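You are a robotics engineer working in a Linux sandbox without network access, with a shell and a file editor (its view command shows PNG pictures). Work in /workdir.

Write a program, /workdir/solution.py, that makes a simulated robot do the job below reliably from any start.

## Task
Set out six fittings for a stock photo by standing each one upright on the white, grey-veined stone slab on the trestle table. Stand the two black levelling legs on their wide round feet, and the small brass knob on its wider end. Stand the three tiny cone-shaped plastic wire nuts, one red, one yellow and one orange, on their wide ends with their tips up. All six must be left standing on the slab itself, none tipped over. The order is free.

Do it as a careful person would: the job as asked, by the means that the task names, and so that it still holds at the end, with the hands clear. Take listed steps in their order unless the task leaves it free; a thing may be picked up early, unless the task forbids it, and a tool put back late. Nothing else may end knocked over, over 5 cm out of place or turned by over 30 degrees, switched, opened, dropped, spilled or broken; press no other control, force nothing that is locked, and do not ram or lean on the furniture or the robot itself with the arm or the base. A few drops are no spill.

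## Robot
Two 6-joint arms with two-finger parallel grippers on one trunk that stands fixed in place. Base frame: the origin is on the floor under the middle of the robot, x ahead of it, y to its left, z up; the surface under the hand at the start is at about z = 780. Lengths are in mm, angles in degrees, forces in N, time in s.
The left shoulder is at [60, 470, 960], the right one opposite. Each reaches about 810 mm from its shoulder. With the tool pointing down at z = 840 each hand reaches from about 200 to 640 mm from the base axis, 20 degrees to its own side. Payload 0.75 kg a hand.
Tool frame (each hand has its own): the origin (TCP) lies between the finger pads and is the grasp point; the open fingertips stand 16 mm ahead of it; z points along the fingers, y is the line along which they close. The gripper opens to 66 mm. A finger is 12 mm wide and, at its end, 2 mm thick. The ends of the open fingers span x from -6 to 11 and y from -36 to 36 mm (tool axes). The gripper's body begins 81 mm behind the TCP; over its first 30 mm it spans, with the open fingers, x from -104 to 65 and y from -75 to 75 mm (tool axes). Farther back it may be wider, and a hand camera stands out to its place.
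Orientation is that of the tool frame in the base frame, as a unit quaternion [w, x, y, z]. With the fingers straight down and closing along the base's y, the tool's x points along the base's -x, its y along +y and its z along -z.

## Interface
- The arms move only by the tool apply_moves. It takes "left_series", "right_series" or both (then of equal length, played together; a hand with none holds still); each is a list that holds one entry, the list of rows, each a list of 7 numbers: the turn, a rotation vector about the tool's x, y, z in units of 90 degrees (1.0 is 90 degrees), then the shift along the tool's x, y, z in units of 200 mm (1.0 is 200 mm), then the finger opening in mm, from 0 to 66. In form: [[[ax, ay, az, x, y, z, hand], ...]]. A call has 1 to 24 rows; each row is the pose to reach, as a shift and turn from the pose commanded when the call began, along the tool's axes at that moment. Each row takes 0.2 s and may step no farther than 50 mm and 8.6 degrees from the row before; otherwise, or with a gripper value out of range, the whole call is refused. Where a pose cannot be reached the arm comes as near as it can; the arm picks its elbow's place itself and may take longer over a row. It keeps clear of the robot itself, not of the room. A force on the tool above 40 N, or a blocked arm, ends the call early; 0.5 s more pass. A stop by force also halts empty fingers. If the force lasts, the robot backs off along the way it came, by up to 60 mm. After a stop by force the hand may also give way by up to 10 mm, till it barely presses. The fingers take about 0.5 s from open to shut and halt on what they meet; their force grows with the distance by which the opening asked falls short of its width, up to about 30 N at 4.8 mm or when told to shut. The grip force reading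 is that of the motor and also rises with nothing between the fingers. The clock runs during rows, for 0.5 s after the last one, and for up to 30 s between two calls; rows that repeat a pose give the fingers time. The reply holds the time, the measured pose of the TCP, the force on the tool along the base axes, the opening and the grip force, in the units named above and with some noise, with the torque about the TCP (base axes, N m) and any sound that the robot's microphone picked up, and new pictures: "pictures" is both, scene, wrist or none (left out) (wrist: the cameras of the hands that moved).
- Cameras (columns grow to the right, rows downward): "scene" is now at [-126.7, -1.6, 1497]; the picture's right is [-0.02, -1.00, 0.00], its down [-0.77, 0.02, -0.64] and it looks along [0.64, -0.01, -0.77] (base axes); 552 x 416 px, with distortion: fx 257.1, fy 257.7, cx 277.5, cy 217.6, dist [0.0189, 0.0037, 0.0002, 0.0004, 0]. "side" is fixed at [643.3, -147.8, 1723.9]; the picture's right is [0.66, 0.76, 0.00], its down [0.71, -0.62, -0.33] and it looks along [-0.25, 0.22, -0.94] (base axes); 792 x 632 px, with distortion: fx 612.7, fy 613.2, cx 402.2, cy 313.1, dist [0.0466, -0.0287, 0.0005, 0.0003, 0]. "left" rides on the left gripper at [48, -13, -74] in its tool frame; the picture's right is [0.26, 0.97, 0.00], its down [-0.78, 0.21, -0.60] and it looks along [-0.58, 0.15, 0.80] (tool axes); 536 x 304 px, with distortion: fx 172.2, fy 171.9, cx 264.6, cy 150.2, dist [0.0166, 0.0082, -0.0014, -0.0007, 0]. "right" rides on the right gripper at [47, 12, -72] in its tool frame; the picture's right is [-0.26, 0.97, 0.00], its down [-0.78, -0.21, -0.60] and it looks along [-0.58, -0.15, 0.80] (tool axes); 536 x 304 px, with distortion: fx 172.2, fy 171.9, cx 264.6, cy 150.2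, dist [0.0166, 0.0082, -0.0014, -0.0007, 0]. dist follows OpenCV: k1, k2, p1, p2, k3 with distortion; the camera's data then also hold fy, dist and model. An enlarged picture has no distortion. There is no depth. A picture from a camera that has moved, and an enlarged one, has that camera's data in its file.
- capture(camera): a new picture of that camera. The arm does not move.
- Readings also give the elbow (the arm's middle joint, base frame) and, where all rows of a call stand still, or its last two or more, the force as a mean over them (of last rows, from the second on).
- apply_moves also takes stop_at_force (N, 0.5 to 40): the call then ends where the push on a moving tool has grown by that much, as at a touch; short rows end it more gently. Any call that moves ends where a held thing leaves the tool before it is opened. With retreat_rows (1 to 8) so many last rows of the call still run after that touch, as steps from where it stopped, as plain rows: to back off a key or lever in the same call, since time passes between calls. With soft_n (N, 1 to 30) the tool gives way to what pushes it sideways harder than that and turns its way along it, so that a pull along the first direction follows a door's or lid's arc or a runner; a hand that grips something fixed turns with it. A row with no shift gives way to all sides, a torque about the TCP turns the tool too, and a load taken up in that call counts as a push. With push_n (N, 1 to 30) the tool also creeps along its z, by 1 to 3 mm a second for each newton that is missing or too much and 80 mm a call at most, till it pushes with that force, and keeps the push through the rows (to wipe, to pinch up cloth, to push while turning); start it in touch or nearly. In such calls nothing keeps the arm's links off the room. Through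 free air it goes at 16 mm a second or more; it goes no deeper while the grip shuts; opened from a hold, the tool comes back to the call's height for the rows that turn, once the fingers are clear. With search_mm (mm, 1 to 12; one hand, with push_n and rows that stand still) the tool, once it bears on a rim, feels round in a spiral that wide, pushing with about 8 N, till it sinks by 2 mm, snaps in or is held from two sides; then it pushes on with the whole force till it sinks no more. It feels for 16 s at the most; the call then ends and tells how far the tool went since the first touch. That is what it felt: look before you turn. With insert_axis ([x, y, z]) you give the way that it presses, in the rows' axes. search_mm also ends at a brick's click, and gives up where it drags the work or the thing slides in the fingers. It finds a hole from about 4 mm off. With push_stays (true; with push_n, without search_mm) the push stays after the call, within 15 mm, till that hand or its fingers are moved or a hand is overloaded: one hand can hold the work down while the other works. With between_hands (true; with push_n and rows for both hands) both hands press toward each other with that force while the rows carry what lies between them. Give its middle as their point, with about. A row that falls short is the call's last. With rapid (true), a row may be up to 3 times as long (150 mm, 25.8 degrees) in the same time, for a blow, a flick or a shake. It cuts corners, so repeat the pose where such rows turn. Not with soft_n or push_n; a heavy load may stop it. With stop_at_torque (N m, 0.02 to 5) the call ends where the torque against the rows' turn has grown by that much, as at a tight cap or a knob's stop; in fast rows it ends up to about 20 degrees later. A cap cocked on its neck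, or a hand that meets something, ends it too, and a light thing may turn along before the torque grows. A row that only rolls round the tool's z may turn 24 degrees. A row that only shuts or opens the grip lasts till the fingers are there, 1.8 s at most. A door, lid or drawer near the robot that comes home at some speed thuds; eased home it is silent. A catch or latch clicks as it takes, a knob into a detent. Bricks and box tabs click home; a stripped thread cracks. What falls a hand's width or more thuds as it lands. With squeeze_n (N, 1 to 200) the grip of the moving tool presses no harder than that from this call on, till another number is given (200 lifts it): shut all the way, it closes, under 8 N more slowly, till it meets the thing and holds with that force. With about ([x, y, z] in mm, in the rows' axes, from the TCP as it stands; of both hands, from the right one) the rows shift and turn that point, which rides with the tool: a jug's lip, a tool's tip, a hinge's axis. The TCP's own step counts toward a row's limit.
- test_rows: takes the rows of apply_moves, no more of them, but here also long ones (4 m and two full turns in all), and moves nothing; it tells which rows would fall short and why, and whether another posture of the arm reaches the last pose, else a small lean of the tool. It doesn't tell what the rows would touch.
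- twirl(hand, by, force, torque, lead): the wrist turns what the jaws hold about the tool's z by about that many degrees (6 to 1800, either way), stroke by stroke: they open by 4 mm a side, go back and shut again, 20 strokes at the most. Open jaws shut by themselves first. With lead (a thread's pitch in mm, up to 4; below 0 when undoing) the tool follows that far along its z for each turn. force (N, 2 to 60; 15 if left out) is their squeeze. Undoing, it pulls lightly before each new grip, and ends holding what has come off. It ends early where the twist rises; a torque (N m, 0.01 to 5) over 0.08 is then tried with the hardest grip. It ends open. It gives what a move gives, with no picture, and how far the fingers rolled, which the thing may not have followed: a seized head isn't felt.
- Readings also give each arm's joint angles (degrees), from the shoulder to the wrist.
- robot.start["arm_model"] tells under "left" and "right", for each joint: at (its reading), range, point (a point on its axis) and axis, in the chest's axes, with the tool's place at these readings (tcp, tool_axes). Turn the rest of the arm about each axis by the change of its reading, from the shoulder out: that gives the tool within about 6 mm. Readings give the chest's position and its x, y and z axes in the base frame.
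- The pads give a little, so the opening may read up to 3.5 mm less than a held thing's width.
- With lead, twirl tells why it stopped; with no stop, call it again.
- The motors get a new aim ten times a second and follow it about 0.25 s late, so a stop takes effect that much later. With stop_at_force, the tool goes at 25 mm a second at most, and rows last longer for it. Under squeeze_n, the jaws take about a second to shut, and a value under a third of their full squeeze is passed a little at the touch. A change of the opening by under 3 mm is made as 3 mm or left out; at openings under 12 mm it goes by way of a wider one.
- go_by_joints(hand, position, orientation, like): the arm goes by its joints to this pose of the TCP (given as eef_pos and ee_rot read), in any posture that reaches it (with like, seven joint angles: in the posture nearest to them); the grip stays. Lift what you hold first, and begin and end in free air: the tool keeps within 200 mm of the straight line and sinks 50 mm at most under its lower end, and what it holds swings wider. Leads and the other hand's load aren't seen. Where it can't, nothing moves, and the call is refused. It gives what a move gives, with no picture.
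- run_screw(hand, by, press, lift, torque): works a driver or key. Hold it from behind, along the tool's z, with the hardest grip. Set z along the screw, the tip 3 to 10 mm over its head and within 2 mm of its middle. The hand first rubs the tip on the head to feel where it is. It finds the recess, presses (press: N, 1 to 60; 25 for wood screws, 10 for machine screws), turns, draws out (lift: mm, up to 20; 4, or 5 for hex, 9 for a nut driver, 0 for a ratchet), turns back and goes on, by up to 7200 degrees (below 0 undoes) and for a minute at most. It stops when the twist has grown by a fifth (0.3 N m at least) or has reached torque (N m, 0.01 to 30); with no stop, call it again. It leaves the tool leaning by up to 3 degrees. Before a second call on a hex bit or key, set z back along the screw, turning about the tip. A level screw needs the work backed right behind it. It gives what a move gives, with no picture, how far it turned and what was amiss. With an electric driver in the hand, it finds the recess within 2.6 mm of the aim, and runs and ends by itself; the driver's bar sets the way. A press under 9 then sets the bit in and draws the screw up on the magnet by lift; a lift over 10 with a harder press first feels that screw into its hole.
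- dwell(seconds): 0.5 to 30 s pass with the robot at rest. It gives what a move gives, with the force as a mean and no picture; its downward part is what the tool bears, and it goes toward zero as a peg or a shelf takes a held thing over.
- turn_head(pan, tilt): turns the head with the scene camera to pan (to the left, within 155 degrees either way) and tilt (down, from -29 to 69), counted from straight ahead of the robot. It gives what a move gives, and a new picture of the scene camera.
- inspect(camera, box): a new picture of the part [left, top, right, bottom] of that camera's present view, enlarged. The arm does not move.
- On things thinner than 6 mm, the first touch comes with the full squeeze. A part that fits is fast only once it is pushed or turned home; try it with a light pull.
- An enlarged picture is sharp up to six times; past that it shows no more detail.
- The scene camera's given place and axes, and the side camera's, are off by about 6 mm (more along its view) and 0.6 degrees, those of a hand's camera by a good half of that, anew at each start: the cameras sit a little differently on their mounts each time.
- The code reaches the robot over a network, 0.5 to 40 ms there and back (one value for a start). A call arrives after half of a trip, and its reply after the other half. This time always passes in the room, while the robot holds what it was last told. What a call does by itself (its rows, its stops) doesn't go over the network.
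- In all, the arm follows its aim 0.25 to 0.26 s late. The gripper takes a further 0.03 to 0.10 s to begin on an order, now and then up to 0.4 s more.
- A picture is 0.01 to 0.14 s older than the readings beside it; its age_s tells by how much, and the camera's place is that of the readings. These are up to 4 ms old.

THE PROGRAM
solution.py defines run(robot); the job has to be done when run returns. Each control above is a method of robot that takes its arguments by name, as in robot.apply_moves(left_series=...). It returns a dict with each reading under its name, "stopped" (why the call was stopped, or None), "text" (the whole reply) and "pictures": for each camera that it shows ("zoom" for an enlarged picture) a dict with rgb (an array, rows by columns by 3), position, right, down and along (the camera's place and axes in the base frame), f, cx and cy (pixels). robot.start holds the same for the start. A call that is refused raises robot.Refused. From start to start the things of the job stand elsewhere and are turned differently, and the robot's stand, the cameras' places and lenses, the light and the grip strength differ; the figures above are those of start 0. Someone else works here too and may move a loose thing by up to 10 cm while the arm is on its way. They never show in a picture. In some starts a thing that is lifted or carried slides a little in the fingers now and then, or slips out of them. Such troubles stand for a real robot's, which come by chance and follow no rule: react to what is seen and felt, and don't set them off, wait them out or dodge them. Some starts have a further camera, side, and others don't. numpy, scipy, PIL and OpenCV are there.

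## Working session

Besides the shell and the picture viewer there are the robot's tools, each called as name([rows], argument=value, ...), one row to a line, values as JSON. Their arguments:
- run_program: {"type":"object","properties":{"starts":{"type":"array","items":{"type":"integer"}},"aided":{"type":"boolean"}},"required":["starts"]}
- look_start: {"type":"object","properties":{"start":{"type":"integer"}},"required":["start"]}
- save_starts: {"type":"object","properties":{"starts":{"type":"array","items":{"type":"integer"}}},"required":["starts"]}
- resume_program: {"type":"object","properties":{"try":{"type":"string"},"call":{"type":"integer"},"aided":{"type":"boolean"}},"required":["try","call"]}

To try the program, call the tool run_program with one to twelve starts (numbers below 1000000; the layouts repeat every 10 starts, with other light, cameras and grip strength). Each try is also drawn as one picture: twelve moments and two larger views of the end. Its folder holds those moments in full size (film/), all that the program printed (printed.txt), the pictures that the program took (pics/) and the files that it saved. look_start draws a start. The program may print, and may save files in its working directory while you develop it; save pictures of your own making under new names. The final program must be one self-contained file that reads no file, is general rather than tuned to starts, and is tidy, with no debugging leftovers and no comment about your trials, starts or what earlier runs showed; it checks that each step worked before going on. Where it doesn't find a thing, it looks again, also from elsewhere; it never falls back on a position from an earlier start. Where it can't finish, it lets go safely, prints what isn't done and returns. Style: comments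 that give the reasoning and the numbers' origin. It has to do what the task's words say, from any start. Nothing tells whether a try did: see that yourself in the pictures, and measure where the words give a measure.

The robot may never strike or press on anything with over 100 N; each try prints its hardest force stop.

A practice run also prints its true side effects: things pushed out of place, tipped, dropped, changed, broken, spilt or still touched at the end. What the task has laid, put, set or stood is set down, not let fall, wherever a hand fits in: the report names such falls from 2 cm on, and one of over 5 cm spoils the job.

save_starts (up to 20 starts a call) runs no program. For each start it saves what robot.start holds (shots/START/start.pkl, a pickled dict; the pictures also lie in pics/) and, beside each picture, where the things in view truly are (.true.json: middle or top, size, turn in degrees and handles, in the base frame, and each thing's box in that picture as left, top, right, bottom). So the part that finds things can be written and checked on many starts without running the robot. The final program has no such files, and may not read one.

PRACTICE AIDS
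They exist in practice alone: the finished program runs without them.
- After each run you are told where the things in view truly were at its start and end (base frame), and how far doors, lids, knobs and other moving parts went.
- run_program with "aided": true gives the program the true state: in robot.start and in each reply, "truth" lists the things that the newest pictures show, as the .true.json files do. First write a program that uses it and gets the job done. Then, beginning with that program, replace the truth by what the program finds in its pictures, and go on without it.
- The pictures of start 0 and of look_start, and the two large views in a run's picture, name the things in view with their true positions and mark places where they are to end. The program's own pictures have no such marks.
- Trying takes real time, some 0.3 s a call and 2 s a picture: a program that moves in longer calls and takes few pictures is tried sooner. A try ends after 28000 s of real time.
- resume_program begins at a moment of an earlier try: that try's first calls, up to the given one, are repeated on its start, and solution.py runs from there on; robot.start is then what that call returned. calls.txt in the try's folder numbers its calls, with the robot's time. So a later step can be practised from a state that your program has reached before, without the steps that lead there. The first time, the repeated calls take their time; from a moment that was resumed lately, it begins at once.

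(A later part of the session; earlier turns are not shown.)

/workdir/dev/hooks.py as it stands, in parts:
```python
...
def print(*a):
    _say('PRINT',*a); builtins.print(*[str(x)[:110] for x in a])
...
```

```bash
cd /workdir && python3 - <<'EOF'
import re,glob,pickle
for d in sorted(glob.glob('runs/009_*')):
    print('==',d); cur=None; out=[]
    for l in open(d+'/log.txt'):
        if 'MOVE' in l: 
            if cur: print(cur)
            cur=re.sub(r'.*MOVE (\w+).* (left|right) lean (\d+).*',r'\1 \2 \3',l.strip())
        m=re.search(r'wing (-?\d+)',l)
        if m: wing=m.group(1)
        m=re.search(r'fingers 0 -> ([\d.]+) ([\d.]+)',l)
        if m: cur+=f' wing {wing} w{m.group(1)} f{m.group(2)}'
        m=re.search(r'hold w ([\d.]+) ([\d.-]+) grip \[(.*?)\] tilt ([\d.]+).*yaw (\S+) tilt (\d+)',l)
        if m: cur+=' | %s %s t%s/%s'%(m.group(1),[round(float(x)) for x in m.group(3).split(',')][::2],round(float(m.group(4))),m.group(6))
        if 'STOPPED' in l: cur+=' SLIP'
    print(cur)
EOF
```

```text
== runs/009_start0
levelling left 24 wing -60 w23.8 f12.8 | 23.7 [-1, 0] t0/0 | 23.7 [-1, 0] t0/0 | 23.6 [-1, 0] t0/0
levelling left 24 wing -76 w27.1 f12.9 | 27.1 [0, 1] t1/0 | 27.1 [0, 1] t1/0 | 27.1 [0, 1] t0/0
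brass right 31 wing 75 w15.8 f14.8 | 15.8 [0, 0] t1/0 | 15.8 [0, -1] t2/0 | 15.8 [-1, 0] t3/0
red left 8 wing 76 w9.9 f14.4 | 9.9 [2, 1] t1/0 | 9.9 [2, 1] t1/1 | 9.9 [2, 2] t2/0
orange right 38 wing -67 w11.5 f13.4 | 11.5 [-1, 0] t1/1 | 11.4 [-1, 0] t2/1 | 11.4 [-2, 0] t1/0
yellow left 16 wing -71 w10.0 f13.5 | 10.0 [2, 0] t1/1 | 10.0 [2, 0] t1/0 | 10.0 [2, 1] t2/0
== runs/009_start1
levelling left 8 wing -53 w27.0 f12.8 | 27.0 [0, 1] t1/1 | 27.0 [0, 0] t0/1 | 27.0 [0, 1] t1/1
red left 16 wing 69 w9.9 f13.3 SLIP
levelling left 31 wing -28 w23.9 f15.8 | 23.9 [-1, -1] t1/0 | 23.9 [-1, 0] t1/1 | 23.9 [-1, 0] t1/1 | 23.6 [-1, 0] t0/0
yellow right 16 wing 80 w10.3 f13.7 | 10.3 [1, 0] t2/0 | 10.3 [0, 1] t2/1 | 10.3 [0, 1] t2/0
brass left 31 wing -46 w16.0 f12.5 | 16.0 [0, 0] t3/0 | 16.0 [0, 0] t2/0 | 16.0 [0, 0] t2/0
red left 16 wing -78 w9.5 f19.8 | 9.5 [1, 1] t1/0 | 9.5 [1, 1] t0/1 | 9.5 [1, 2] t1/0
orange right 38 wing 89 w10.6 f16.3 | 10.6 [0, 1] t1/0 | 10.6 [0, 0] t1/1 | 10.6 [0, 0] t1/1
== runs/009_start2
levelling left 24 wing 87 w26.8 f16.1 | 26.8 [0, 0] t1/0 | 26.8 [0, 0] t1/1 | 26.8 [0, 0] t0/0
levelling left 38 wing 36 w27.2 f12.7 | 27.2 [-1, 0] t1/0 | 27.2 [-1, 0] t1/2 | 27.2 [-1, 0] t0/0
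yellow right 24 wing 86 w11.0 f12.8 | 11.0 [-1, -1] t2/0 | 11.0 [-1, 0] t2/2 | 11.0 [-1, -1] t1/0
brass right 38 wing -30 w16.8 f16.6 | 16.8 [0, -1] t3/1 | 16.8 [1, -2] t5/1 | 16.8 [0, -2] t4/1 | 16.8 [0, -1] t4/0
orange right 45
red left 16 wing -70 w10.4 f14.4 | 10.4 [-1, 1] t2/0 | 10.4 [-2, 2] t5/0 | 10.4 [-2, 3] t7/0
orange left 16 wing 86 w8.4 f20.3 SLIP
orange left 16 wing 72 w10.4 f14.3 | 10.4 [-1, 0] t2/0 | 10.4 [0, 0] t2/1 | 10.4 [0, 0] t1/0
== runs/009_start3
levelling left 31 wing -48 w27.0 f12.6 | 27.0 [-2, 2] t2/0 | 27.0 [-1, 2] t1/1 | 27.0 [-1, 2] t1/1
levelling left 31 wing 33 w26.7 f12.7 | 26.7 [0, 0] t2/0 | 26.7 [0, 0] t2/2 | 26.7 [-1, 0] t2/1
brass right 45
orange left 24 wing 72 w9.6 f17.5 | 7.2 [4, 7] t0/1 | 7.2 [4, 8] t3/1 | 7.2 [4, 9] t4/1
red left 8 wing -65 w9.3 f19.1 SLIP
brass right 45
red left 8 wing -70 w9.6 f14.3 | 9.6 [1, 1] t2/0 | 9.6 [1, 1] t2/1 | 9.6 [1, 1] t2/0
brass right 38 wing 47 w16.2 f15.7 | 16.2 [0, -1] t3/1 | 16.2 [0, -1] t4/1 | 15.9 [0, 0] t3/0
yellow left 38 SLIP
yellow left 45 wing -12 w15.1 f15.2 | 15.1 [2, 0] t4/1 | 15.1 [2, 0] t4/1 | 15.1 [2, 0] t3/1
== runs/009_start4
levelling left 31 wing -30 w26.5 f13.4 | 26.5 [-2, 0] t0/0 | 26.5 [-2, 0] t1/1 | 26.5 [-2, 0] t0/0
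levelling left 45 wing 24 w26.5 f13.8 | 26.5 [1, 0] t1/0 | 26.5 [2, -1] t1/0 | 26.5 [1, -1] t1/0 | 26.5 [0, 0] t1/0
red left 16 wing 67 w9.9 f16.4 | 9.9 [3, -2] t5/2 | 9.9 [3, 0] t2/2 | 9.9 [3, 0] t2/2
brass right 38 wing 76 w15.9 f13.7 | 15.9 [1, 0] t2/0 | 15.9 [1, 0] t4/1 | 15.9 [1, 0] t4/0
yellow left 38 wing 88 w10.9 f13.6 | 10.9 [1, -1] t1/0 | 10.9 [1, -1] t1/1 | 10.9 [1, -2] t1/1 | 10.9 [1, -1] t0/0
orange left 24 wing -65 w10.4 f14.7 | 10.4 [1, -1] t3/1 | 10.4 [1, -1] t2/1 | 10.4 [1, -1] t3/0
== runs/009_start5
levelling left 16 wing -73 w23.7 f13.5 | 23.7 [1, 0] t0/0 | 23.7 [0, 0] t1/1 | 23.7 [0, 0] t0/0
red left 24 wing -71 w10.7 f14.4 | 10.7 [0, -1] t4/0 | 10.4 [0, 1] t5/4 | 10.4 [-1, 1] t6/3
levelling left 8 wing -79 w25.0 f12.9 | 24.2 [3, 3] t1/0 | 24.2 [5, 13] t1/0 | 23.9 [4, 14] t0/0
orange left 16 wing -79 w10.1 f13.5 SLIP
brass left 45
brass right 45 wing -21 w16.1 f13.5 | 16.1 [0, 0] t3/0 | 16.1 [1, -2] t5/1 | 16.1 [0, -1] t4/0
orange left 16 wing 73 w10.4 f13.7 | 10.4 [1, 4] t7/0 | 10.4 [-1, 5] t14/1 | 10.4 [-1, 5] t15/0
yellow left 45 wing -70 w10.9 f14.6 | 10.9 [1, 1] t7/1 | 10.9 [1, 2] t6/1 | 10.9 [1, 1] t7/0 | 10.9 [2, 1] t8/0
== runs/009_start6
levelling left 24 wing -75 w24.8 f13.4 | 24.8 [1, 0] t2/0 | 24.8 [1, 0] t2/1 | 24.4 [1, 0] t1/0
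levelling left 38 wing -63 w24.4 f14.3 | 24.4 [0, 0] t2/0 | 24.4 [0, 0] t2/2 | 24.1 [-1, 0] t0/0
yellow right 31 wing 67 w10.7 f14.4 | 10.7 [0, 1] t2/1 | 10.7 [-1, 1] t2/1 | 10.7 [-1, 1] t3/1
orange left 31 wing -87 w10.4 f14.5 | 10.4 [4, -1] t2/0 | 10.4 [4, -2] t3/2 | 10.4 [4, 0] t2/2
brass right 38
red left 31 wing -63 w10.7 f13.4 | 10.7 [0, 0] t4/1 | 10.7 [0, 0] t5/2 | 10.7 [0, 1] t5/2
brass right 38 wing 81 w16.6 f14.7 | 16.6 [-1, 3] t4/0 | 16.6 [1, -2] t2/1 | 16.6 [0, -1] t2/1 | 16.6 [0, -1] t2/2
== runs/009_start7
levelling left 8 wing -60 w26.2 f12.8 | 26.2 [1, 1] t0/0 | 26.2 [0, 1] t0/1 | 26.2 [1, 1] t1/1
yellow right 24 wing 77 w10.2 f15.0 | 10.2 [0, 0] t1/0 | 10.2 [0, 1] t1/0 | 10.2 [0, 0] t1/0
orange left 16 wing -69 w10.2 f14.9 | 10.2 [2, 0] t1/0 | 10.2 [3, -1] t1/1 | 9.5 [3, 1] t1/1
levelling left 24 wing -89 w26.5 f15.9 | 26.5 [0, 0] t1/0 | 26.5 [0, 0] t1/1 | 26.5 [0, 0] t1/1 | 26.5 [0, 0] t1/0
brass right 45 wing -52 w15.8 f15.4 | 15.8 [0, 1] t8/0 | 15.8 [1, -1] t2/0 | 15.8 [1, -1] t3/0
red left 24 wing 72 w10.5 f14.5 | 10.5 [1, -1] t2/1 | 10.2 [1, -1] t2/2 | 10.2 [2, -1] t2/1
== runs/009_start8
levelling left 45 wing 41 w26.9 f14.2 | 26.9 [0, 0] t1/0 | 26.9 [0, 0] t1/1 | 26.9 [1, -1] t1/0
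levelling right 31 wing 27 w25.8 f15.1 | 25.8 [-1, 1] t1/0 | 25.8 [-1, 1] t0/1 | 25.8 [-1, 1] t0/0
yellow right 8 wing 73 w10.0 f13.7 | 10.0 [3, -2] t10/0 | 10.0 [3, 0] t1/1 | 10.0 [3, 0] t2/0
brass right 31 wing -12 w16.0 f14.4 | 16.0 [0, 0] t2/1 | 15.8 [2, -1] t3/1 | 15.8 [1, 0] t3/1
orange right 16 wing -73 w10.0 f14.3 | 10.0 [-1, 0] t0/1 | 10.0 [0, 0] t0/1 | 10.0 [0, 0] t1/1
red right 16 wing -71 w9.5 f13.8 | 9.5 [2, 1] t1/0 | 9.5 [3, 1] t1/1 | 9.5 [3, 1] t1/1 | 9.5 [3, 1] t2/1
== runs/009_start9
levelling left 8 wing -15 w27.4 f15.1 | 27.4 [0, 0] t3/0 | 27.4 [0, 1] t3/2 | 27.0 [0, 0] t2/1
yellow right 31 wing -65 w10.4 f13.5 | 10.0 [4, 1] t1/1 | 10.0 [4, 0] t2/1 | 10.0 [4, 0] t3/1
brass left 38
red left 8 wing 67 w10.4 f14.2 | 10.4 [1, 0] t1/0 | 10.4 [0, 0] t1/3 | 10.4 [1, 0] t2/1
orange left 31 wing 68 w10.7 f13.2 | 10.4 [4, 0] t2/2 | 10.4 [4, 0] t2/2 | 10.4 [4, -1] t1/1
brass left 45
brass left 38
levelling left 16 wing -83 w23.7 f15.4 | 23.7 [-2, 2] t4/0 | 23.7 [-1, 6] t3/4 | 23.7 [-1, 6] t4/5
brass left 45
brass left 38
```

```bash
cd /workdir && ls -la . src dev && wc -l src/*.py dev/*.py && cat src/a_geom.py src/b_view.py
```

```text
.:
total 104
drwxr-xr-x  8 agent agent  4096 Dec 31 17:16 .
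drwxr-xr-x 22 root  root   4096 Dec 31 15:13 ..
drwxr-xr-x  2 agent agent  4096 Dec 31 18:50 dev
-rw-r--r--  1 agent agent  1256 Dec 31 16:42 mont.py
drwxr-xr-x  2 agent agent  4096 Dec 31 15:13 pics
drwxr-xr-x 39 agent agent  4096 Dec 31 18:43 runs
drwxr-xr-x 22 agent agent  4096 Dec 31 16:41 shots
-rw-r--r--  1 agent agent 63872 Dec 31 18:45 solution.py
drwxr-xr-x  2 agent agent  4096 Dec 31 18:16 src
drwxr-xr-x  3 agent agent  4096 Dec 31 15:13 start0
-rw-r--r--  1 agent agent   636 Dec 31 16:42 summ.py

dev:
total 140
drwxr-xr-x 2 agent agent 4096 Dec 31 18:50 .
drwxr-xr-x 8 agent agent 4096 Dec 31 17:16 ..
-rw-r--r-- 1 agent agent  189 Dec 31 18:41 around.sh
-rw-r--r-- 1 agent agent 5100 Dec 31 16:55 base.py
-rw-r--r-- 1 agent agent   83 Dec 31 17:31 build.sh
-rw-r--r-- 1 agent agent 1257 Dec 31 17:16 collect1.py
-rw-r--r-- 1 agent agent 1122 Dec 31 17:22 collect2.py
-rw-r--r-- 1 agent agent 1201 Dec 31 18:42 collect3.py
-rw-r--r-- 1 agent agent 2335 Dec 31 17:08 fit_finger.py
-rw-r--r-- 1 agent agent 1463 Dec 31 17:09 fit_finger2.py
-rw-r--r-- 1 agent agent 3903 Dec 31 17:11 fit_obj.py
-rw-r--r-- 1 agent agent 4391 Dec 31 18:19 hooks.py
-rw-r--r-- 1 agent agent  805 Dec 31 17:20 lib.py
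-rw-r--r-- 1 agent agent  917 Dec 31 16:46 mont.py
-rw-r--r-- 1 agent agent  845 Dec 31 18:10 showlog.py
-rw-r--r-- 1 agent agent 1337 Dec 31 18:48 t_col.py
-rw-r--r-- 1 agent agent 1130 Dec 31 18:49 t_col2.py
-rw-r--r-- 1 agent agent  884 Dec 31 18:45 t_err.py
-rw-r--r-- 1 agent agent 2157 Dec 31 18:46 t_err2.py
-rw-r--r-- 1 agent agent 1111 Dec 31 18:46 t_err3.py
-rw-r--r-- 1 agent agent  881 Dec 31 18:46 t_err4.py
-rw-r--r-- 1 agent agent 1006 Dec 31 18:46 t_err5.py
-rw-r--r-- 1 agent agent 1551 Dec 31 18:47 t_err6.py
-rw-r--r-- 1 agent agent 1185 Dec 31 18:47 t_err7.py
-rw-r--r-- 1 agent agent 1848 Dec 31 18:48 t_err8.py
-rw-r--r-- 1 agent agent 1412 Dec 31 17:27 t_find.py
-rw-r--r-- 1 agent agent 2476 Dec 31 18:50 t_learn.py
-rw-r--r-- 1 agent agent 1778 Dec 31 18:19 t_plan.py
-rw-r--r-- 1 agent agent 1111 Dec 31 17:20 t_slab.py
-rw-r--r-- 1 agent agent  936 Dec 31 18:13 t_survey.py
-rw-r--r-- 1 agent agent  668 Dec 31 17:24 t_tilt.py
-rw-r--r-- 1 agent agent  769 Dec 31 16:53 truth.py
-rw-r--r-- 1 agent agent 3297 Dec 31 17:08 vis0.py

src:
total 84
drwxr-xr-x 2 agent agent  4096 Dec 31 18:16 .
drwxr-xr-x 8 agent agent  4096 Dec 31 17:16 ..
-rw-r--r-- 1 agent agent  2817 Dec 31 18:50 a_geom.py
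-rw-r--r-- 1 agent agent  9833 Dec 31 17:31 b_view.py
-rw-r--r-- 1 agent agent 13285 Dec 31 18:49 c_find.py
-rw-r--r-- 1 agent agent 12528 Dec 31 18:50 d_arm.py
-rw-r--r-- 1 agent agent 13697 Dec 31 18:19 e_plan.py
-rw-r--r-- 1 agent agent  9672 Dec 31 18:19 f_job.py
    75 src/a_geom.py
   180 src/b_view.py
   259 src/c_find.py
   231 src/d_arm.py
   275 src/e_plan.py
   214 src/f_job.py
    88 dev/base.py
    23 dev/collect1.py
    20 dev/collect2.py
    20 dev/collect3.py
    40 dev/fit_finger.py
    19 dev/fit_finger2.py
    57 dev/fit_obj.py
    68 dev/hooks.py
    14 dev/lib.py
    17 dev/mont.py
    13 dev/showlog.py
    18 dev/t_col.py
    21 dev/t_col2.py
    15 dev/t_err.py
    34 dev/t_err2.py
    16 dev/t_err3.py
    16 dev/t_err4.py
    18 dev/t_err5.py
    25 dev/t_err6.py
    16 dev/t_err7.py
    27 dev/t_err8.py
    16 dev/t_find.py
    35 dev/t_learn.py
    23 dev/t_plan.py
    16 dev/t_slab.py
    14 dev/t_survey.py
     8 dev/t_tilt.py
    10 dev/truth.py
    61 dev/vis0.py
  2002 total
"""Stand two levelling legs, a brass knob and three wire nuts upright on the stone slab."""
from dataclasses import dataclass, replace

import cv2
import numpy as np
from scipy.ndimage import map_coordinates
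from scipy.optimize import least_squares
from scipy.spatial.distance import cdist
from scipy.spatial.transform import Rotation

TABLE_Z = 780.0
UP = np.array([0.0, 0.0, 1.0])


class Setback(Exception):
    """A step did not go as planned, so the table has to be surveyed anew."""


# ---------------------------------------------------------------- poses

def pose_of(position=(0, 0, 0), rotation=np.eye(3)):
    """4 x 4 matrices; like the other helpers here it also takes whole arrays of poses."""
    position, rotation = np.asarray(position, float), np.asarray(rotation, float)
    pose = np.zeros(np.broadcast_shapes(position.shape[:-1], rotation.shape[:-2]) + (4, 4))
    pose[..., :3, :3], pose[..., :3, 3], pose[..., 3, 3] = rotation, position, 1
    return pose


def turn(axis, degrees):
    """Rotation matrices about coordinate axis 0, 1 or 2."""
    angle = np.radians(degrees)
    i, j = (axis + 1) % 3, (axis + 2) % 3
    matrix = np.zeros(np.shape(angle) + (3, 3))
    matrix[..., axis, axis] = 1
    matrix[..., i, i] = matrix[..., j, j] = np.cos(angle)
    matrix[..., j, i] = np.sin(angle)
    matrix[..., i, j] = -np.sin(angle)
    return matrix


def pointing(heading, lean):
    """Tool axes with the jaws level and the fingers leaning from straight down toward a heading."""
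    return turn(2, heading) @ turn(1, 180 - np.asarray(lean))


def heading_of(vector):
    return np.degrees(np.arctan2(vector[..., 1], vector[..., 0]))


def wrapped(degrees, period=360):
    return (degrees + period / 2) % period - period / 2


def carried(pose, points):
    """Points given in a pose's frame, in the outer frame."""
    return points @ np.swapaxes(pose[..., :3, :3], -1, -2) + pose[..., None, :3, 3]


def shifted(pose, shift):
    return pose_of(pose[..., :3, 3] + shift, pose[..., :3, :3])


def nudged(pose, change, pivot):
    """A pose turned about a point by the rotation vector change[3:] (degrees) and shifted by change[:3]."""
    spin = Rotation.from_rotvec(np.radians(change[3:])).as_matrix()
    return pose_of(pivot + change[:3] - spin @ pivot, spin) @ pose


def between(start, end, step, step_degrees):
    """Evenly spaced poses on the straight way from start (left out) to end."""
    shift = end[:3, 3] - start[:3, 3]
    spin = Rotation.from_matrix(end[:3, :3] @ start[:3, :3].T).as_rotvec()
    count = int(np.ceil(max(1, np.linalg.norm(shift) / step, np.degrees(np.linalg.norm(spin)) / step_degrees)))
    share = np.arange(1, count + 1)[:, None] / count
    return pose_of(start[:3, 3] + share * shift, Rotation.from_rotvec(share * spin).as_matrix() @ start[:3, :3])


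# ---------------------------------------------------------------- pictures

class View:
    """A picture without distortion, with its camera's pose (x right, y down, z along the view)."""

    def __init__(self, rgb, pose, focal, centre, hidden=None):
        self.rgb, self.pose, self.focal = rgb.astype(np.float32), pose, focal
        self.centre = np.asarray(centre, float)
        self.size = np.array(rgb.shape[1::-1])
        self.hidden = np.zeros(rgb.shape[:2], bool) if hidden is None else hidden    # behind the fingers

    def scale(self, point):
        """Pixels a millimetre at this point."""
        return self.focal / max((point - self.pose[:3, 3]) @ self.pose[:3, 2], 1.0)

    def part(self, pixel, half):
        """The square round a pixel as a view of its own, and the slices that cut it out."""
        low = np.clip(pixel - half, 0, self.size - 2).astype(int)
        high = np.clip(pixel + half, low + 2, self.size).astype(int)
        window = np.s_[low[1]:high[1], low[0]:high[0]]
        return View(self.rgb[window], self.pose, self.focal, self.centre - low, self.hidden[window]), window

    def project(self, points):
        local = (points - self.pose[:3, 3]) @ self.pose[:3, :3]
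        return self.centre + self.focal * local[..., :2] / np.maximum(local[..., 2:], 1.0)

    def on_level(self, pixels, z):
        """Where the rays through these pixels meet the height z."""
        flat = (np.asarray(pixels, float) - self.centre) / self.focal
        rays = np.concatenate([flat, np.ones_like(flat[..., :1])], -1) @ self.pose[:3, :3].T
        return self.pose[:3, 3] + rays * (z - self.pose[2, 3]) / np.minimum(rays[..., 2:], -1e-3)

    def sample(self, image, points, outside=0.0):
        """The image's values where these points show."""
        pixels = self.project(points)
        return map_coordinates(image, [pixels[..., 1], pixels[..., 0]], order=1, cval=outside)


def camera_pose(picture):
    axes = Rotation.from_matrix(np.column_stack([picture[key] for key in ("right", "down", "along")]))
    return pose_of(picture["position"], axes.as_matrix())


class Camera:
    """Takes enlarged pictures, which come without distortion, and corrects the pose given with them."""

    def __init__(self, robot, name):
        self.robot, self.name = robot, name
        first = robot.start["pictures"][name]
        self.size = np.array(first["rgb"].shape[1::-1])
        self.focal, self.centre = first["f"], np.array([first["cx"], first["cy"]])
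        self.mount = np.eye(4)      # true pose in the frame of the given pose

    def zoom(self, direction, factor):
        """A picture enlarged round a direction (in the camera's axes), or as near it as fits."""
        half = np.round(self.size / (2 * np.clip(factor, 1, 6)))
        pixel = self.centre + self.focal * direction[:2] / max(direction[2], 1e-3)
        pixel = np.clip(np.round(pixel), half, self.size - half)
        box = [int(value) for value in np.r_[pixel - half, pixel + half]]
        picture = self.robot.inspect(camera=self.name, box=box)["pictures"]["zoom"]
        return View(picture["rgb"], camera_pose(picture) @ self.mount, picture["f"], (picture["cx"], picture["cy"]))

    def mosaic(self, pose, points, focal):
        """One sharp picture of all these points, pieced together from enlarged ones."""
        local = carried(np.linalg.inv(pose), points)
        slopes = local[:, :2] / np.maximum(local[:, 2:], 1.0)
        low = np.maximum(slopes.min(0), (3 - self.centre) / self.focal)
        high = np.minimum(slopes.max(0), (self.size - 3 - self.centre) / self.focal)
        rgb = np.zeros((*((high - low) * focal).astype(int)[::-1], 3), np.float32)
        # The pieces overlap by a tenth, which takes up the lens's distortion.
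        counts = np.ceil((high - low) * focal / (0.9 * self.size)).astype(int)
        for cell in np.ndindex(*counts):
            middle = low + (high - low) * (np.array(cell) + 0.5) / counts
            piece = self.zoom(np.r_[middle, 1], focal / self.focal)
            (left, top), (right, bottom) = [np.array(rgb.shape[1::-1]) * (np.array(cell) + k) // counts for k in (0, 1)]
            scale = piece.focal / focal
            corner = piece.centre + piece.focal * low + scale * np.array([left, top])
            rgb[top:bottom, left:right] = cv2.warpAffine(
                piece.rgb, np.c_[scale * np.eye(2), corner], (int(right - left), int(bottom - top)),
                flags=cv2.INTER_LINEAR | cv2.WARP_INVERSE_MAP, borderMode=cv2.BORDER_REPLICATE)
        return View(rgb, piece.pose, focal, -low * focal)


# ---------------------------------------------------------------- fitting a known shape to its outline

class Solid:
    """A shape made of convex parts, each given by its corner points."""

    def __init__(self, parts):
        self.points = np.concatenate(parts).astype(float)
        self.parts = np.split(np.arange(len(self.points)), np.cumsum([len(part) for part in parts])[:-1])

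    def hulls(self, pixels):
        return [part[cv2.convexHull(pixels[part].astype(np.float32), returnPoints=False)[:, 0]] for part in self.parts]

    def outline(self, view, pose):
        """Points of the solid that lie on its outline in a view, with their outward normals there."""
        pixels = view.project(carried(pose, self.points))
        rims = []
        for hull in self.hulls(pixels):
            sides = pixels[np.roll(hull, -1)] - pixels[hull]
            lengths = np.linalg.norm(sides, axis=1) + 1e-9
            rims.append((hull, lengths, sides[:, ::-1] * [1, -1] / lengths[:, None]))
        step = np.clip(sum(rim[1].sum() for rim in rims) / 360, 1, 4)
        points, normals = [], []
        for hull, lengths, outward in rims:
            ends = np.cumsum(lengths)
            along = np.linspace(0, ends[-1], int(np.clip(ends[-1] / step, 4, 2000)), endpoint=False)
            side = np.searchsorted(ends, along, side="right")
            rest = ((ends[side] - along) / lengths[side])[:, None]
            local = self.points[hull[side]] * rest + self.points[np.roll(hull, -1)[side]] * (1 - rest)
            beside = view.project(carried(pose, local)) + 0.8 * outward[side]
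            shows = ((beside > 3) & (beside < view.size - 4)).all(1)
            for other, _, other_outward in rims:
                shows &= (beside @ other_outward.T - (pixels[other] * other_outward).sum(1)).max(1) > 0
            points.append(local[shows])
            normals.append(outward[side][shows])
        return np.concatenate(points), np.concatenate(normals)

    def mask(self, view, pose):
        pixels = np.clip(view.project(carried(pose, self.points)), -1e4, 1e4)
        mask = np.zeros(view.size[::-1], np.uint8)
        for hull in self.hulls(pixels):
            cv2.fillConvexPoly(mask, np.round(pixels[hull] * 8).astype(np.int32), 1, shift=3)
        return mask > 0


def box(x, y, z):
    return np.array([(a, b, c) for a in x for b in y for c in z], float)


def turned_parts(profile):
    """The cones between the (height, radius) pairs of a turned part."""
    ring = turn(2, np.arange(0, 360, 15))[:, :, 0]
    rings = [ring * radius + UP * height for height, radius in profile]
    return [np.concatenate(pair) for pair in zip(rings, rings[1:])]


def nearest_edges(image, pixels, normals, reach):
    """Offset and steepness of the strongest fall of the image along each normal, near ones favoured."""
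    offsets = np.arange(-reach - 1, reach + 1.01, 0.5)
    at = pixels[:, None] + offsets[:, None] * normals[:, None]
    values = map_coordinates(image, [at[..., 1], at[..., 0]], order=1, mode="nearest")
    falls, offsets = (values[:, :-4] - values[:, 4:]) / 2, offsets[2:-2]
    best = np.clip(np.argmax(falls * np.exp(-0.5 * (offsets / reach) ** 2), 1), 1, len(offsets) - 2)
    before, peak, after = (falls[np.arange(len(best)), best + k] for k in (-1, 0, 1))
    vertex = 0.5 * (before - after) / np.minimum(before - 2 * peak + after, -1e-6)
    return offsets[best] + 0.5 * np.clip(vertex, -1, 1), peak


def fit_outline(view, image, solid, guess, pivot, spread, reaches):
    """The pose at which a solid's outline lies on the edge of a bright patch of the image.

    spread is the guess's uncertainty (three shifts in mm, three turns about pivot in degrees), reaches the
    shrinking search distances in pixels. Also gives the share of the outline that found its edge.
    """
    change, stiffness = np.zeros(6), np.asarray(spread, float) ** -2
    for reach in reaches:
        points, normals = solid.outline(view, nudged(guess, change, pivot))
        pixels = view.project(carried(nudged(guess, change, pivot), points))
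        shows = ~view.hidden[tuple(np.round(pixels).astype(int).T[::-1])]
        points, normals, pixels = points[shows], normals[shows], pixels[shows]
        if len(points) < 12:
            return guess, 0.0
        offsets, falls = nearest_edges(cv2.GaussianBlur(image, (0, 0), max(0.8, reach / 6)), pixels, normals, reach)
        trust = np.clip(falls / max(np.percentile(falls, 60), 1e-6), 0, 1)

        def misses(change):
            return ((view.project(carried(nudged(guess, change, pivot), points)) - pixels) * normals).sum(1) - offsets

        for _ in range(3):
            miss = misses(change)
            slope = np.array([misses(change + step) - miss for step in 1e-3 * np.eye(6)]).T / 1e-3
            # Neighbouring points share their errors, so ten of them count as one good to a pixel.
            weight = 0.1 * trust / (1 + (miss / (0.4 * reach)) ** 2) ** 2
            change -= np.linalg.solve(slope.T @ (slope * weight[:, None]) + np.diag(stiffness),
                                      slope.T @ (weight * miss) + stiffness * change)
    return nudged(guess, change, pivot), float(np.mean((abs(misses(change)) < reach / 2) & (trust > 0.25)))
```

```bash
cd /workdir && cat src/c_find.py
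```

```text
# ---------------------------------------------------------------- the things and how they look

# Points 15 mm apart on the part of the table that the arms can work on.
WORK_AREA = np.mgrid[250:850:15, -600:650:15, TABLE_Z:TABLE_Z + 1].reshape(3, -1).T
SLAB_HALF, SLAB_Z = np.array([180.0, 100.0]), TABLE_Z + 20    # its frame: top face's middle, x along it
SLAB = Solid([np.r_[box((-180, 180), (-100, 100), (-20, -2)), box((-178, 178), (-98, 98), (0,))]])


@dataclass(frozen=True, eq=False)
class Kind:
    """A fitting's shape, measured in hand camera pictures. Its frame: wide end's middle, z up."""
    solid: Solid
    height: float
    radius: float        # of the widest part
    lying: tuple         # on its side: the axis's angle from upright, and the wide end's middle over the ground
    balls: np.ndarray    # (x, y, z, radius) of balls that enclose it, for keeping clear
    grip_height: float   # the point on its axis that goes between the fingertips
    grip_width: float    # its width there
    least_score: float   # of a true sighting; look-alikes among the tools on the table stay below it


NUT = Kind(
    Solid(turned_parts([(0, 7.6), (8.5, 7.1), (23.8, 3.8)]) + [box((-10.8, 10.8), (-0.9, 0.9), (2.6, 13.5))]),
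    height=24, radius=11, lying=(99, 8.2), balls=np.array([(0, 0, 7, 11.5), (0, 0, 18, 7)]),
    grip_height=9.5, grip_width=14.5, least_score=0.62)
KNOB = Kind(
    Solid(turned_parts([(0, 11.9), (2.5, 14.7), (7.2, 15.5), (15.1, 5.8), (23.4, 5.8), (27.3, 8.9)])),
    height=28, radius=15.5, lying=(108, 17), balls=np.array([(0, 0, 6, 16), (0, 0, 22, 10.5)]),
    grip_height=22, grip_width=17.8, least_score=0.58)
LEG = Kind(
    Solid(turned_parts([(0, 29.6), (8, 29.6), (12.1, 10.5), (37, 13.6), (89.4, 13.6)])),
    height=90, radius=30, lying=(101, 30.5),
    balls=np.array([(0, 0, z, 15.5) for z in (20, 40, 60, 78)]
                   + [(*(22 * turn(2, a)[:2, 0]), 4, 10) for a in range(0, 360, 40)]),
    grip_height=60, grip_width=27, least_score=0.75)
# name: kind, how many, and the range of its tint (see Colours: red has 1.05, orange 0.43, brass 0.1, yellow 0)
WANTED = {
    "levelling leg": (LEG, 2, None),
    "brass knob": (KNOB, 1, (-9.0, 0.3)),
    "red wire nut": (NUT, 1, (0.75, 9.0)),
    "orange wire nut": (NUT, 1, (0.27, 0.68)),
    "yellow wire nut": (NUT, 1, (-9.0, 0.17)),
}


@dataclass(eq=False)
class Thing:
    name: str
    pose: np.ndarray
    score: float = 0.0
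    close: bool = False    # seen by a hand camera, and not found to have changed since

    @property
    def kind(self):
        return WANTED[self.name][0]

    @property
    def upright(self):
        return self.pose[2, 2] > 0.9

    @property
    def middle(self):
        return self.pose[:3, 3] + self.pose[:3, 2] * self.kind.height / 2

    @property
    def grip_point(self):
        return self.pose[:3, 3] + self.pose[:3, 2] * self.kind.grip_height


def inside_by(slab, points):
    """How far points lie inside the slab's edges, seen from above (below 0: outside)."""
    beyond = abs((points - slab[:3, 3]) @ slab[:3, :2]) - SLAB_HALF
    return -np.linalg.norm(np.maximum(beyond, 0), axis=-1) - np.minimum(beyond.max(-1), 0)


def ramp(values, low, high):
    return np.clip((values - low) / (high - low), 0, 1)


def grown(mask, pixels):
    size = 2 * int(np.ceil(pixels)) + 1
    return cv2.dilate(mask.astype(np.uint8), cv2.getStructuringElement(cv2.MORPH_ELLIPSE, (size, size))) > 0


def unclipped(rgb):
    """An overexposed camera cuts off the red of warm colours first. The wood's red is 1.27 times its green."""
    red, green, blue = np.moveaxis(rgb, -1, 0)
    lost = np.maximum(1.27 * green - red, 0) * ramp(red, 244, 252) * ramp(green / (blue + 1), 1.15, 1.3)
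    return np.stack([red + lost, green, blue], -1)


def wood_colour(view, points):
    """The table's colour in this camera, from points that mostly lie on its bare top."""
    pixels = unclipped(np.stack([view.sample(view.rgb[..., channel], points) for channel in range(3)], -1)) + 1
    redness, warmth = np.log(pixels[:, 0] / pixels[:, 1]), np.log(pixels[:, 0] / pixels[:, 2])
    woody = (pixels[:, 0] > 60) & (redness > 0.05) & (redness < 0.45) & (warmth > 0.35) & (warmth < 1.15)
    if woody.sum() < 30:
        raise Setback("the table does not show")
    return np.median(pixels[woody], axis=0)


class Colours:
    """Maps from 0 to 1 of what a view shows. All colours count from the wood's, so the light drops out.

    In warmth, log(red / blue), the stone lies about 0.5 below the wood. The small fittings lie 0.5 or
    more above it, in warmth or in redness, log(red / green). The legs have under a third of its brightness.
    """

    def __init__(self, view, wood):
        rgb = cv2.GaussianBlur(unclipped(view.rgb), (0, 0), 0.7)
        red, green, blue = np.moveaxis((rgb + 6) / (wood + 6), -1, 0).astype(np.float32)
        self.warmth, redness = np.log(red / blue), np.log(red / green)
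        self.glare = ramp(rgb[..., 0], 240, 252)
        self.dark = ramp(rgb.max(-1) / max(np.percentile(rgb[::3, ::3, 0], 80), 0.9 * wood[0]), 0.5, 0.34)
        self.stone = ramp(self.warmth, -0.12, -0.3) * (1 - self.dark)
        self.wood = ramp(abs(self.warmth), 0.25, 0.15) * (1 - self.dark)
        # The stone's pallor gets into what stands on it, by its light and by blur, so less counts there.
        # The ground's own warmth is what is left when all patches under 40 mm across are wiped out.
        size = int(np.clip(40 * view.scale(view.on_level(view.size / 2, TABLE_Z)), 3, 400)) | 1
        ground = np.clip(self.warmth, -0.6, 0) * (1 - self.dark)
        pallor = -0.6 * cv2.morphologyEx(ground, cv2.MORPH_OPEN, np.ones((size, size), np.uint8))
        self.vivid = ramp(np.maximum(self.warmth, redness) + pallor, 0.2, 0.4)
        self.tint = redness / np.maximum(self.warmth + pallor, 0.2)
        # For edges, sums of the channels serve best: blur does not shift their steepest point.
        self.vivid_edges = rgb[..., 0] * wood[2] / wood[0] - rgb[..., 2]

    def of(self, name):
        """Where the picture has this thing's colour."""
        if WANTED[name][0] is LEG:
            return self.dark
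        low, high = WANTED[name][2]
        return self.vivid * ramp(self.tint, low - 0.1, low) * ramp(self.tint, high + 0.1, high)


# ---------------------------------------------------------------- finding the slab and the fittings

def search_slab(view, colours):
    """The slab's rough pose: the best stone rectangle in a map seen from above.

    The floor may be as grey as the stone, so there has to be wood all round it. What stands on the
    slab or beside it counts half as stone and half as wood.
    """
    cell, count, middle = 5, 280, np.array([600.0, 0, SLAB_Z])
    grid = np.moveaxis(np.mgrid[:count, :count, :1], 0, -1)[:, :, 0] * cell - np.array([1, 1, 0]) * cell * count / 2
    top, inner, outer = (tuple(int(n) | 1 for n in 2 * (SLAB_HALF[::-1] + rim) / cell) for rim in (0, 10, 40))
    covered = 0.5 * np.maximum(colours.dark, colours.vivid)
    stone, wood = np.maximum(colours.stone, covered), np.maximum(colours.wood, covered)
    best = (0, None)
    for heading in range(0, 180, 3):
        points = middle + grid @ turn(2, heading).T
        within, around = (cv2.boxFilter(view.sample(wood, points), -1, size, normalize=False) for size in (inner, outer))
        score = cv2.boxFilter(view.sample(stone, points), -1, top) * (around - within) / (np.prod(outer) - np.prod(inner))
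        peak = np.unravel_index(score.argmax(), score.shape)
        if score[peak] > best[0]:
            best = (score[peak], pose_of(points[peak], turn(2, heading)))
    return best[1]


def fit_slab(view, colours, guess, spread):
    """The slab's pose from its edges against the wood, and the share of them that showed."""
    covered = grown(np.maximum(colours.dark, colours.vivid) > 0.5, 3)
    view = View(view.rgb, view.pose, view.focal, view.centre, view.hidden | covered)
    return fit_outline(view, ramp(colours.warmth, 0.05, -0.35), SLAB, guess, guess[:3, 3], spread, [32, 24, 16, 10, 6, 4, 3])


RESTING_SPREAD = [8, 8, 5, 1, 1, 20]    # what is unsure about the pose of a thing at rest, as in fit_outline


def resting_poses(kind, lying):
    """Ways in which a thing may rest on the ground at the origin, its middle right over that."""
    if not lying:
        return [pose_of(rotation=turn(2, wings)) for wings in (range(0, 180, 20) if kind is NUT else [0])]
    tilt, height = kind.lying
    on_side = pose_of((-kind.height / 2, 0, height), turn(1, tilt) @ turn(2, 90))
    return [pose_of(rotation=turn(2, heading)) @ on_side for heading in range(0, 360, 20)]


def template(view, kind, pose):
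    """Weights that sum to 1 over a thing's shape and to -2 over a rim from 1 to 4 mm round it."""
    shape = kind.solid.mask(view, pose)
    scale = view.scale(pose[:3, 3])
    rim = grown(shape, 4 * scale) & ~grown(shape, 0.7 * scale) & ~view.hidden
    inside = shape & ~view.hidden
    return (inside / max(inside.sum(), 0.4 * shape.sum(), 1) - 2 * rim / max(rim.sum(), 1)).astype(np.float32)


def refine(view, wood, thing, spread):
    """The thing fitted to its outline, scored by how well its colour fills that and ends there."""
    kind, scale = thing.kind, view.scale(thing.middle)
    view, _ = view.part(view.project(thing.middle), scale * (kind.height * 0.75 + 14))
    colours = Colours(view, wood)
    reaches = [max(2.0, scale * reach) for reach in (3, 2, 1.2, 0.8)]
    image = -view.rgb[..., 0] if kind is LEG else colours.vivid_edges
    pose, _ = fit_outline(view, image, kind.solid, thing.pose, thing.grip_point, spread, reaches)
    weights, patch = template(view, kind, pose), colours.of(thing.name)
    if kind is not LEG:
        patch = np.maximum(patch, 0.4 * colours.glare * (weights > 0))    # a highlight speaks neither for it nor against it
    return Thing(thing.name, pose, float((weights * patch).sum()))


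def match(view, patch, name, pixel, ground, lying):
    """Slide the thing's shapes over the colour map round a pixel, and give the best match."""
    kind, best = WANTED[name][0], Thing(name, np.eye(4), -1.0)
    middle = view.on_level(pixel, ground + (kind.lying[1] if lying else kind.height / 2))
    half = view.scale(middle) * (kind.height * 0.75 + 8)
    small, window = view.part(pixel, half)
    wide, wide_window = view.part(pixel, 1.8 * half)
    for resting in resting_poses(kind, lying):
        pose = shifted(resting, np.r_[middle[:2], ground])
        scores = cv2.matchTemplate(patch[wide_window], template(small, kind, pose), cv2.TM_CCORR)
        _, score, _, corner = cv2.minMaxLoc(scores)
        if score > best.score:
            moved = view.on_level(pixel + corner + small.centre - wide.centre, middle[2])
            best = Thing(name, shifted(pose, moved - middle), score)
    return best


def candidates(view, wood, colours, name, slab, near, radius):
    """Everything in the view that could be this thing, resting within radius of the point near."""
    kind, patch, found = WANTED[name][0], colours.of(name).astype(np.float32), []
    # The fattest spots of the colour map are tried in turn; each is then rubbed out.
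    fatness = cv2.distanceTransform((cv2.GaussianBlur(patch, (0, 0), 1) > 0.5).astype(np.uint8), cv2.DIST_L2, 3)
    rows, columns = np.nonzero((fatness >= cv2.dilate(fatness, np.ones((5, 5)))) & (fatness > 1.5))
    pixels = np.c_[columns, rows][np.argsort(-fatness[rows, columns])].astype(float)
    tried = []
    for pixel in pixels:
        spot = view.on_level(pixel, TABLE_Z + 12)
        fat = fatness[int(pixel[1]), int(pixel[0])] / view.scale(spot)
        if (np.linalg.norm((spot - near)[:2]) > radius or not 0.25 < fat / kind.radius < 1.6
                or any(np.linalg.norm(spot - other) < 0.9 * kind.radius for other in tried)):
            continue
        tried.append(spot)
        for lying in (False, True):
            thing = match(view, patch, name, pixel, SLAB_Z, lying)
            if inside_by(slab, thing.middle) < 0:
                thing = match(view, patch, name, pixel, TABLE_Z, lying)
            if thing.score > 0.3:
                found.append(refine(view, wood, thing, RESTING_SPREAD))
                if found[-1].score > 0.8:
                    break
    return found


def sight(view, wood, names, slab, near, radius):
    """The things of these names that a view shows. Where two would take the same place, the better fit counts."""
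    # Seen from above at a slant, a thing lying with its top pointing away has nearly the outline of
    # an upright one; so a lying pose has to fit clearly better.
    colours = Colours(view, wood)
    found = [thing for name in names for thing in candidates(view, wood, colours, name, slab, near, radius)]
    things = []
    for thing in sorted(found, key=lambda thing: -thing.score - 0.06 * thing.upright):
        if (thing.score > thing.kind.least_score
                and sum(other.name == thing.name for other in things) < WANTED[thing.name][1]
                and all(np.linalg.norm(view.project(other.middle) - view.project(thing.middle))
                        > view.scale(thing.middle) * min(other.kind.radius, thing.kind.radius) for other in things)):
            things.append(thing)
    return things
```

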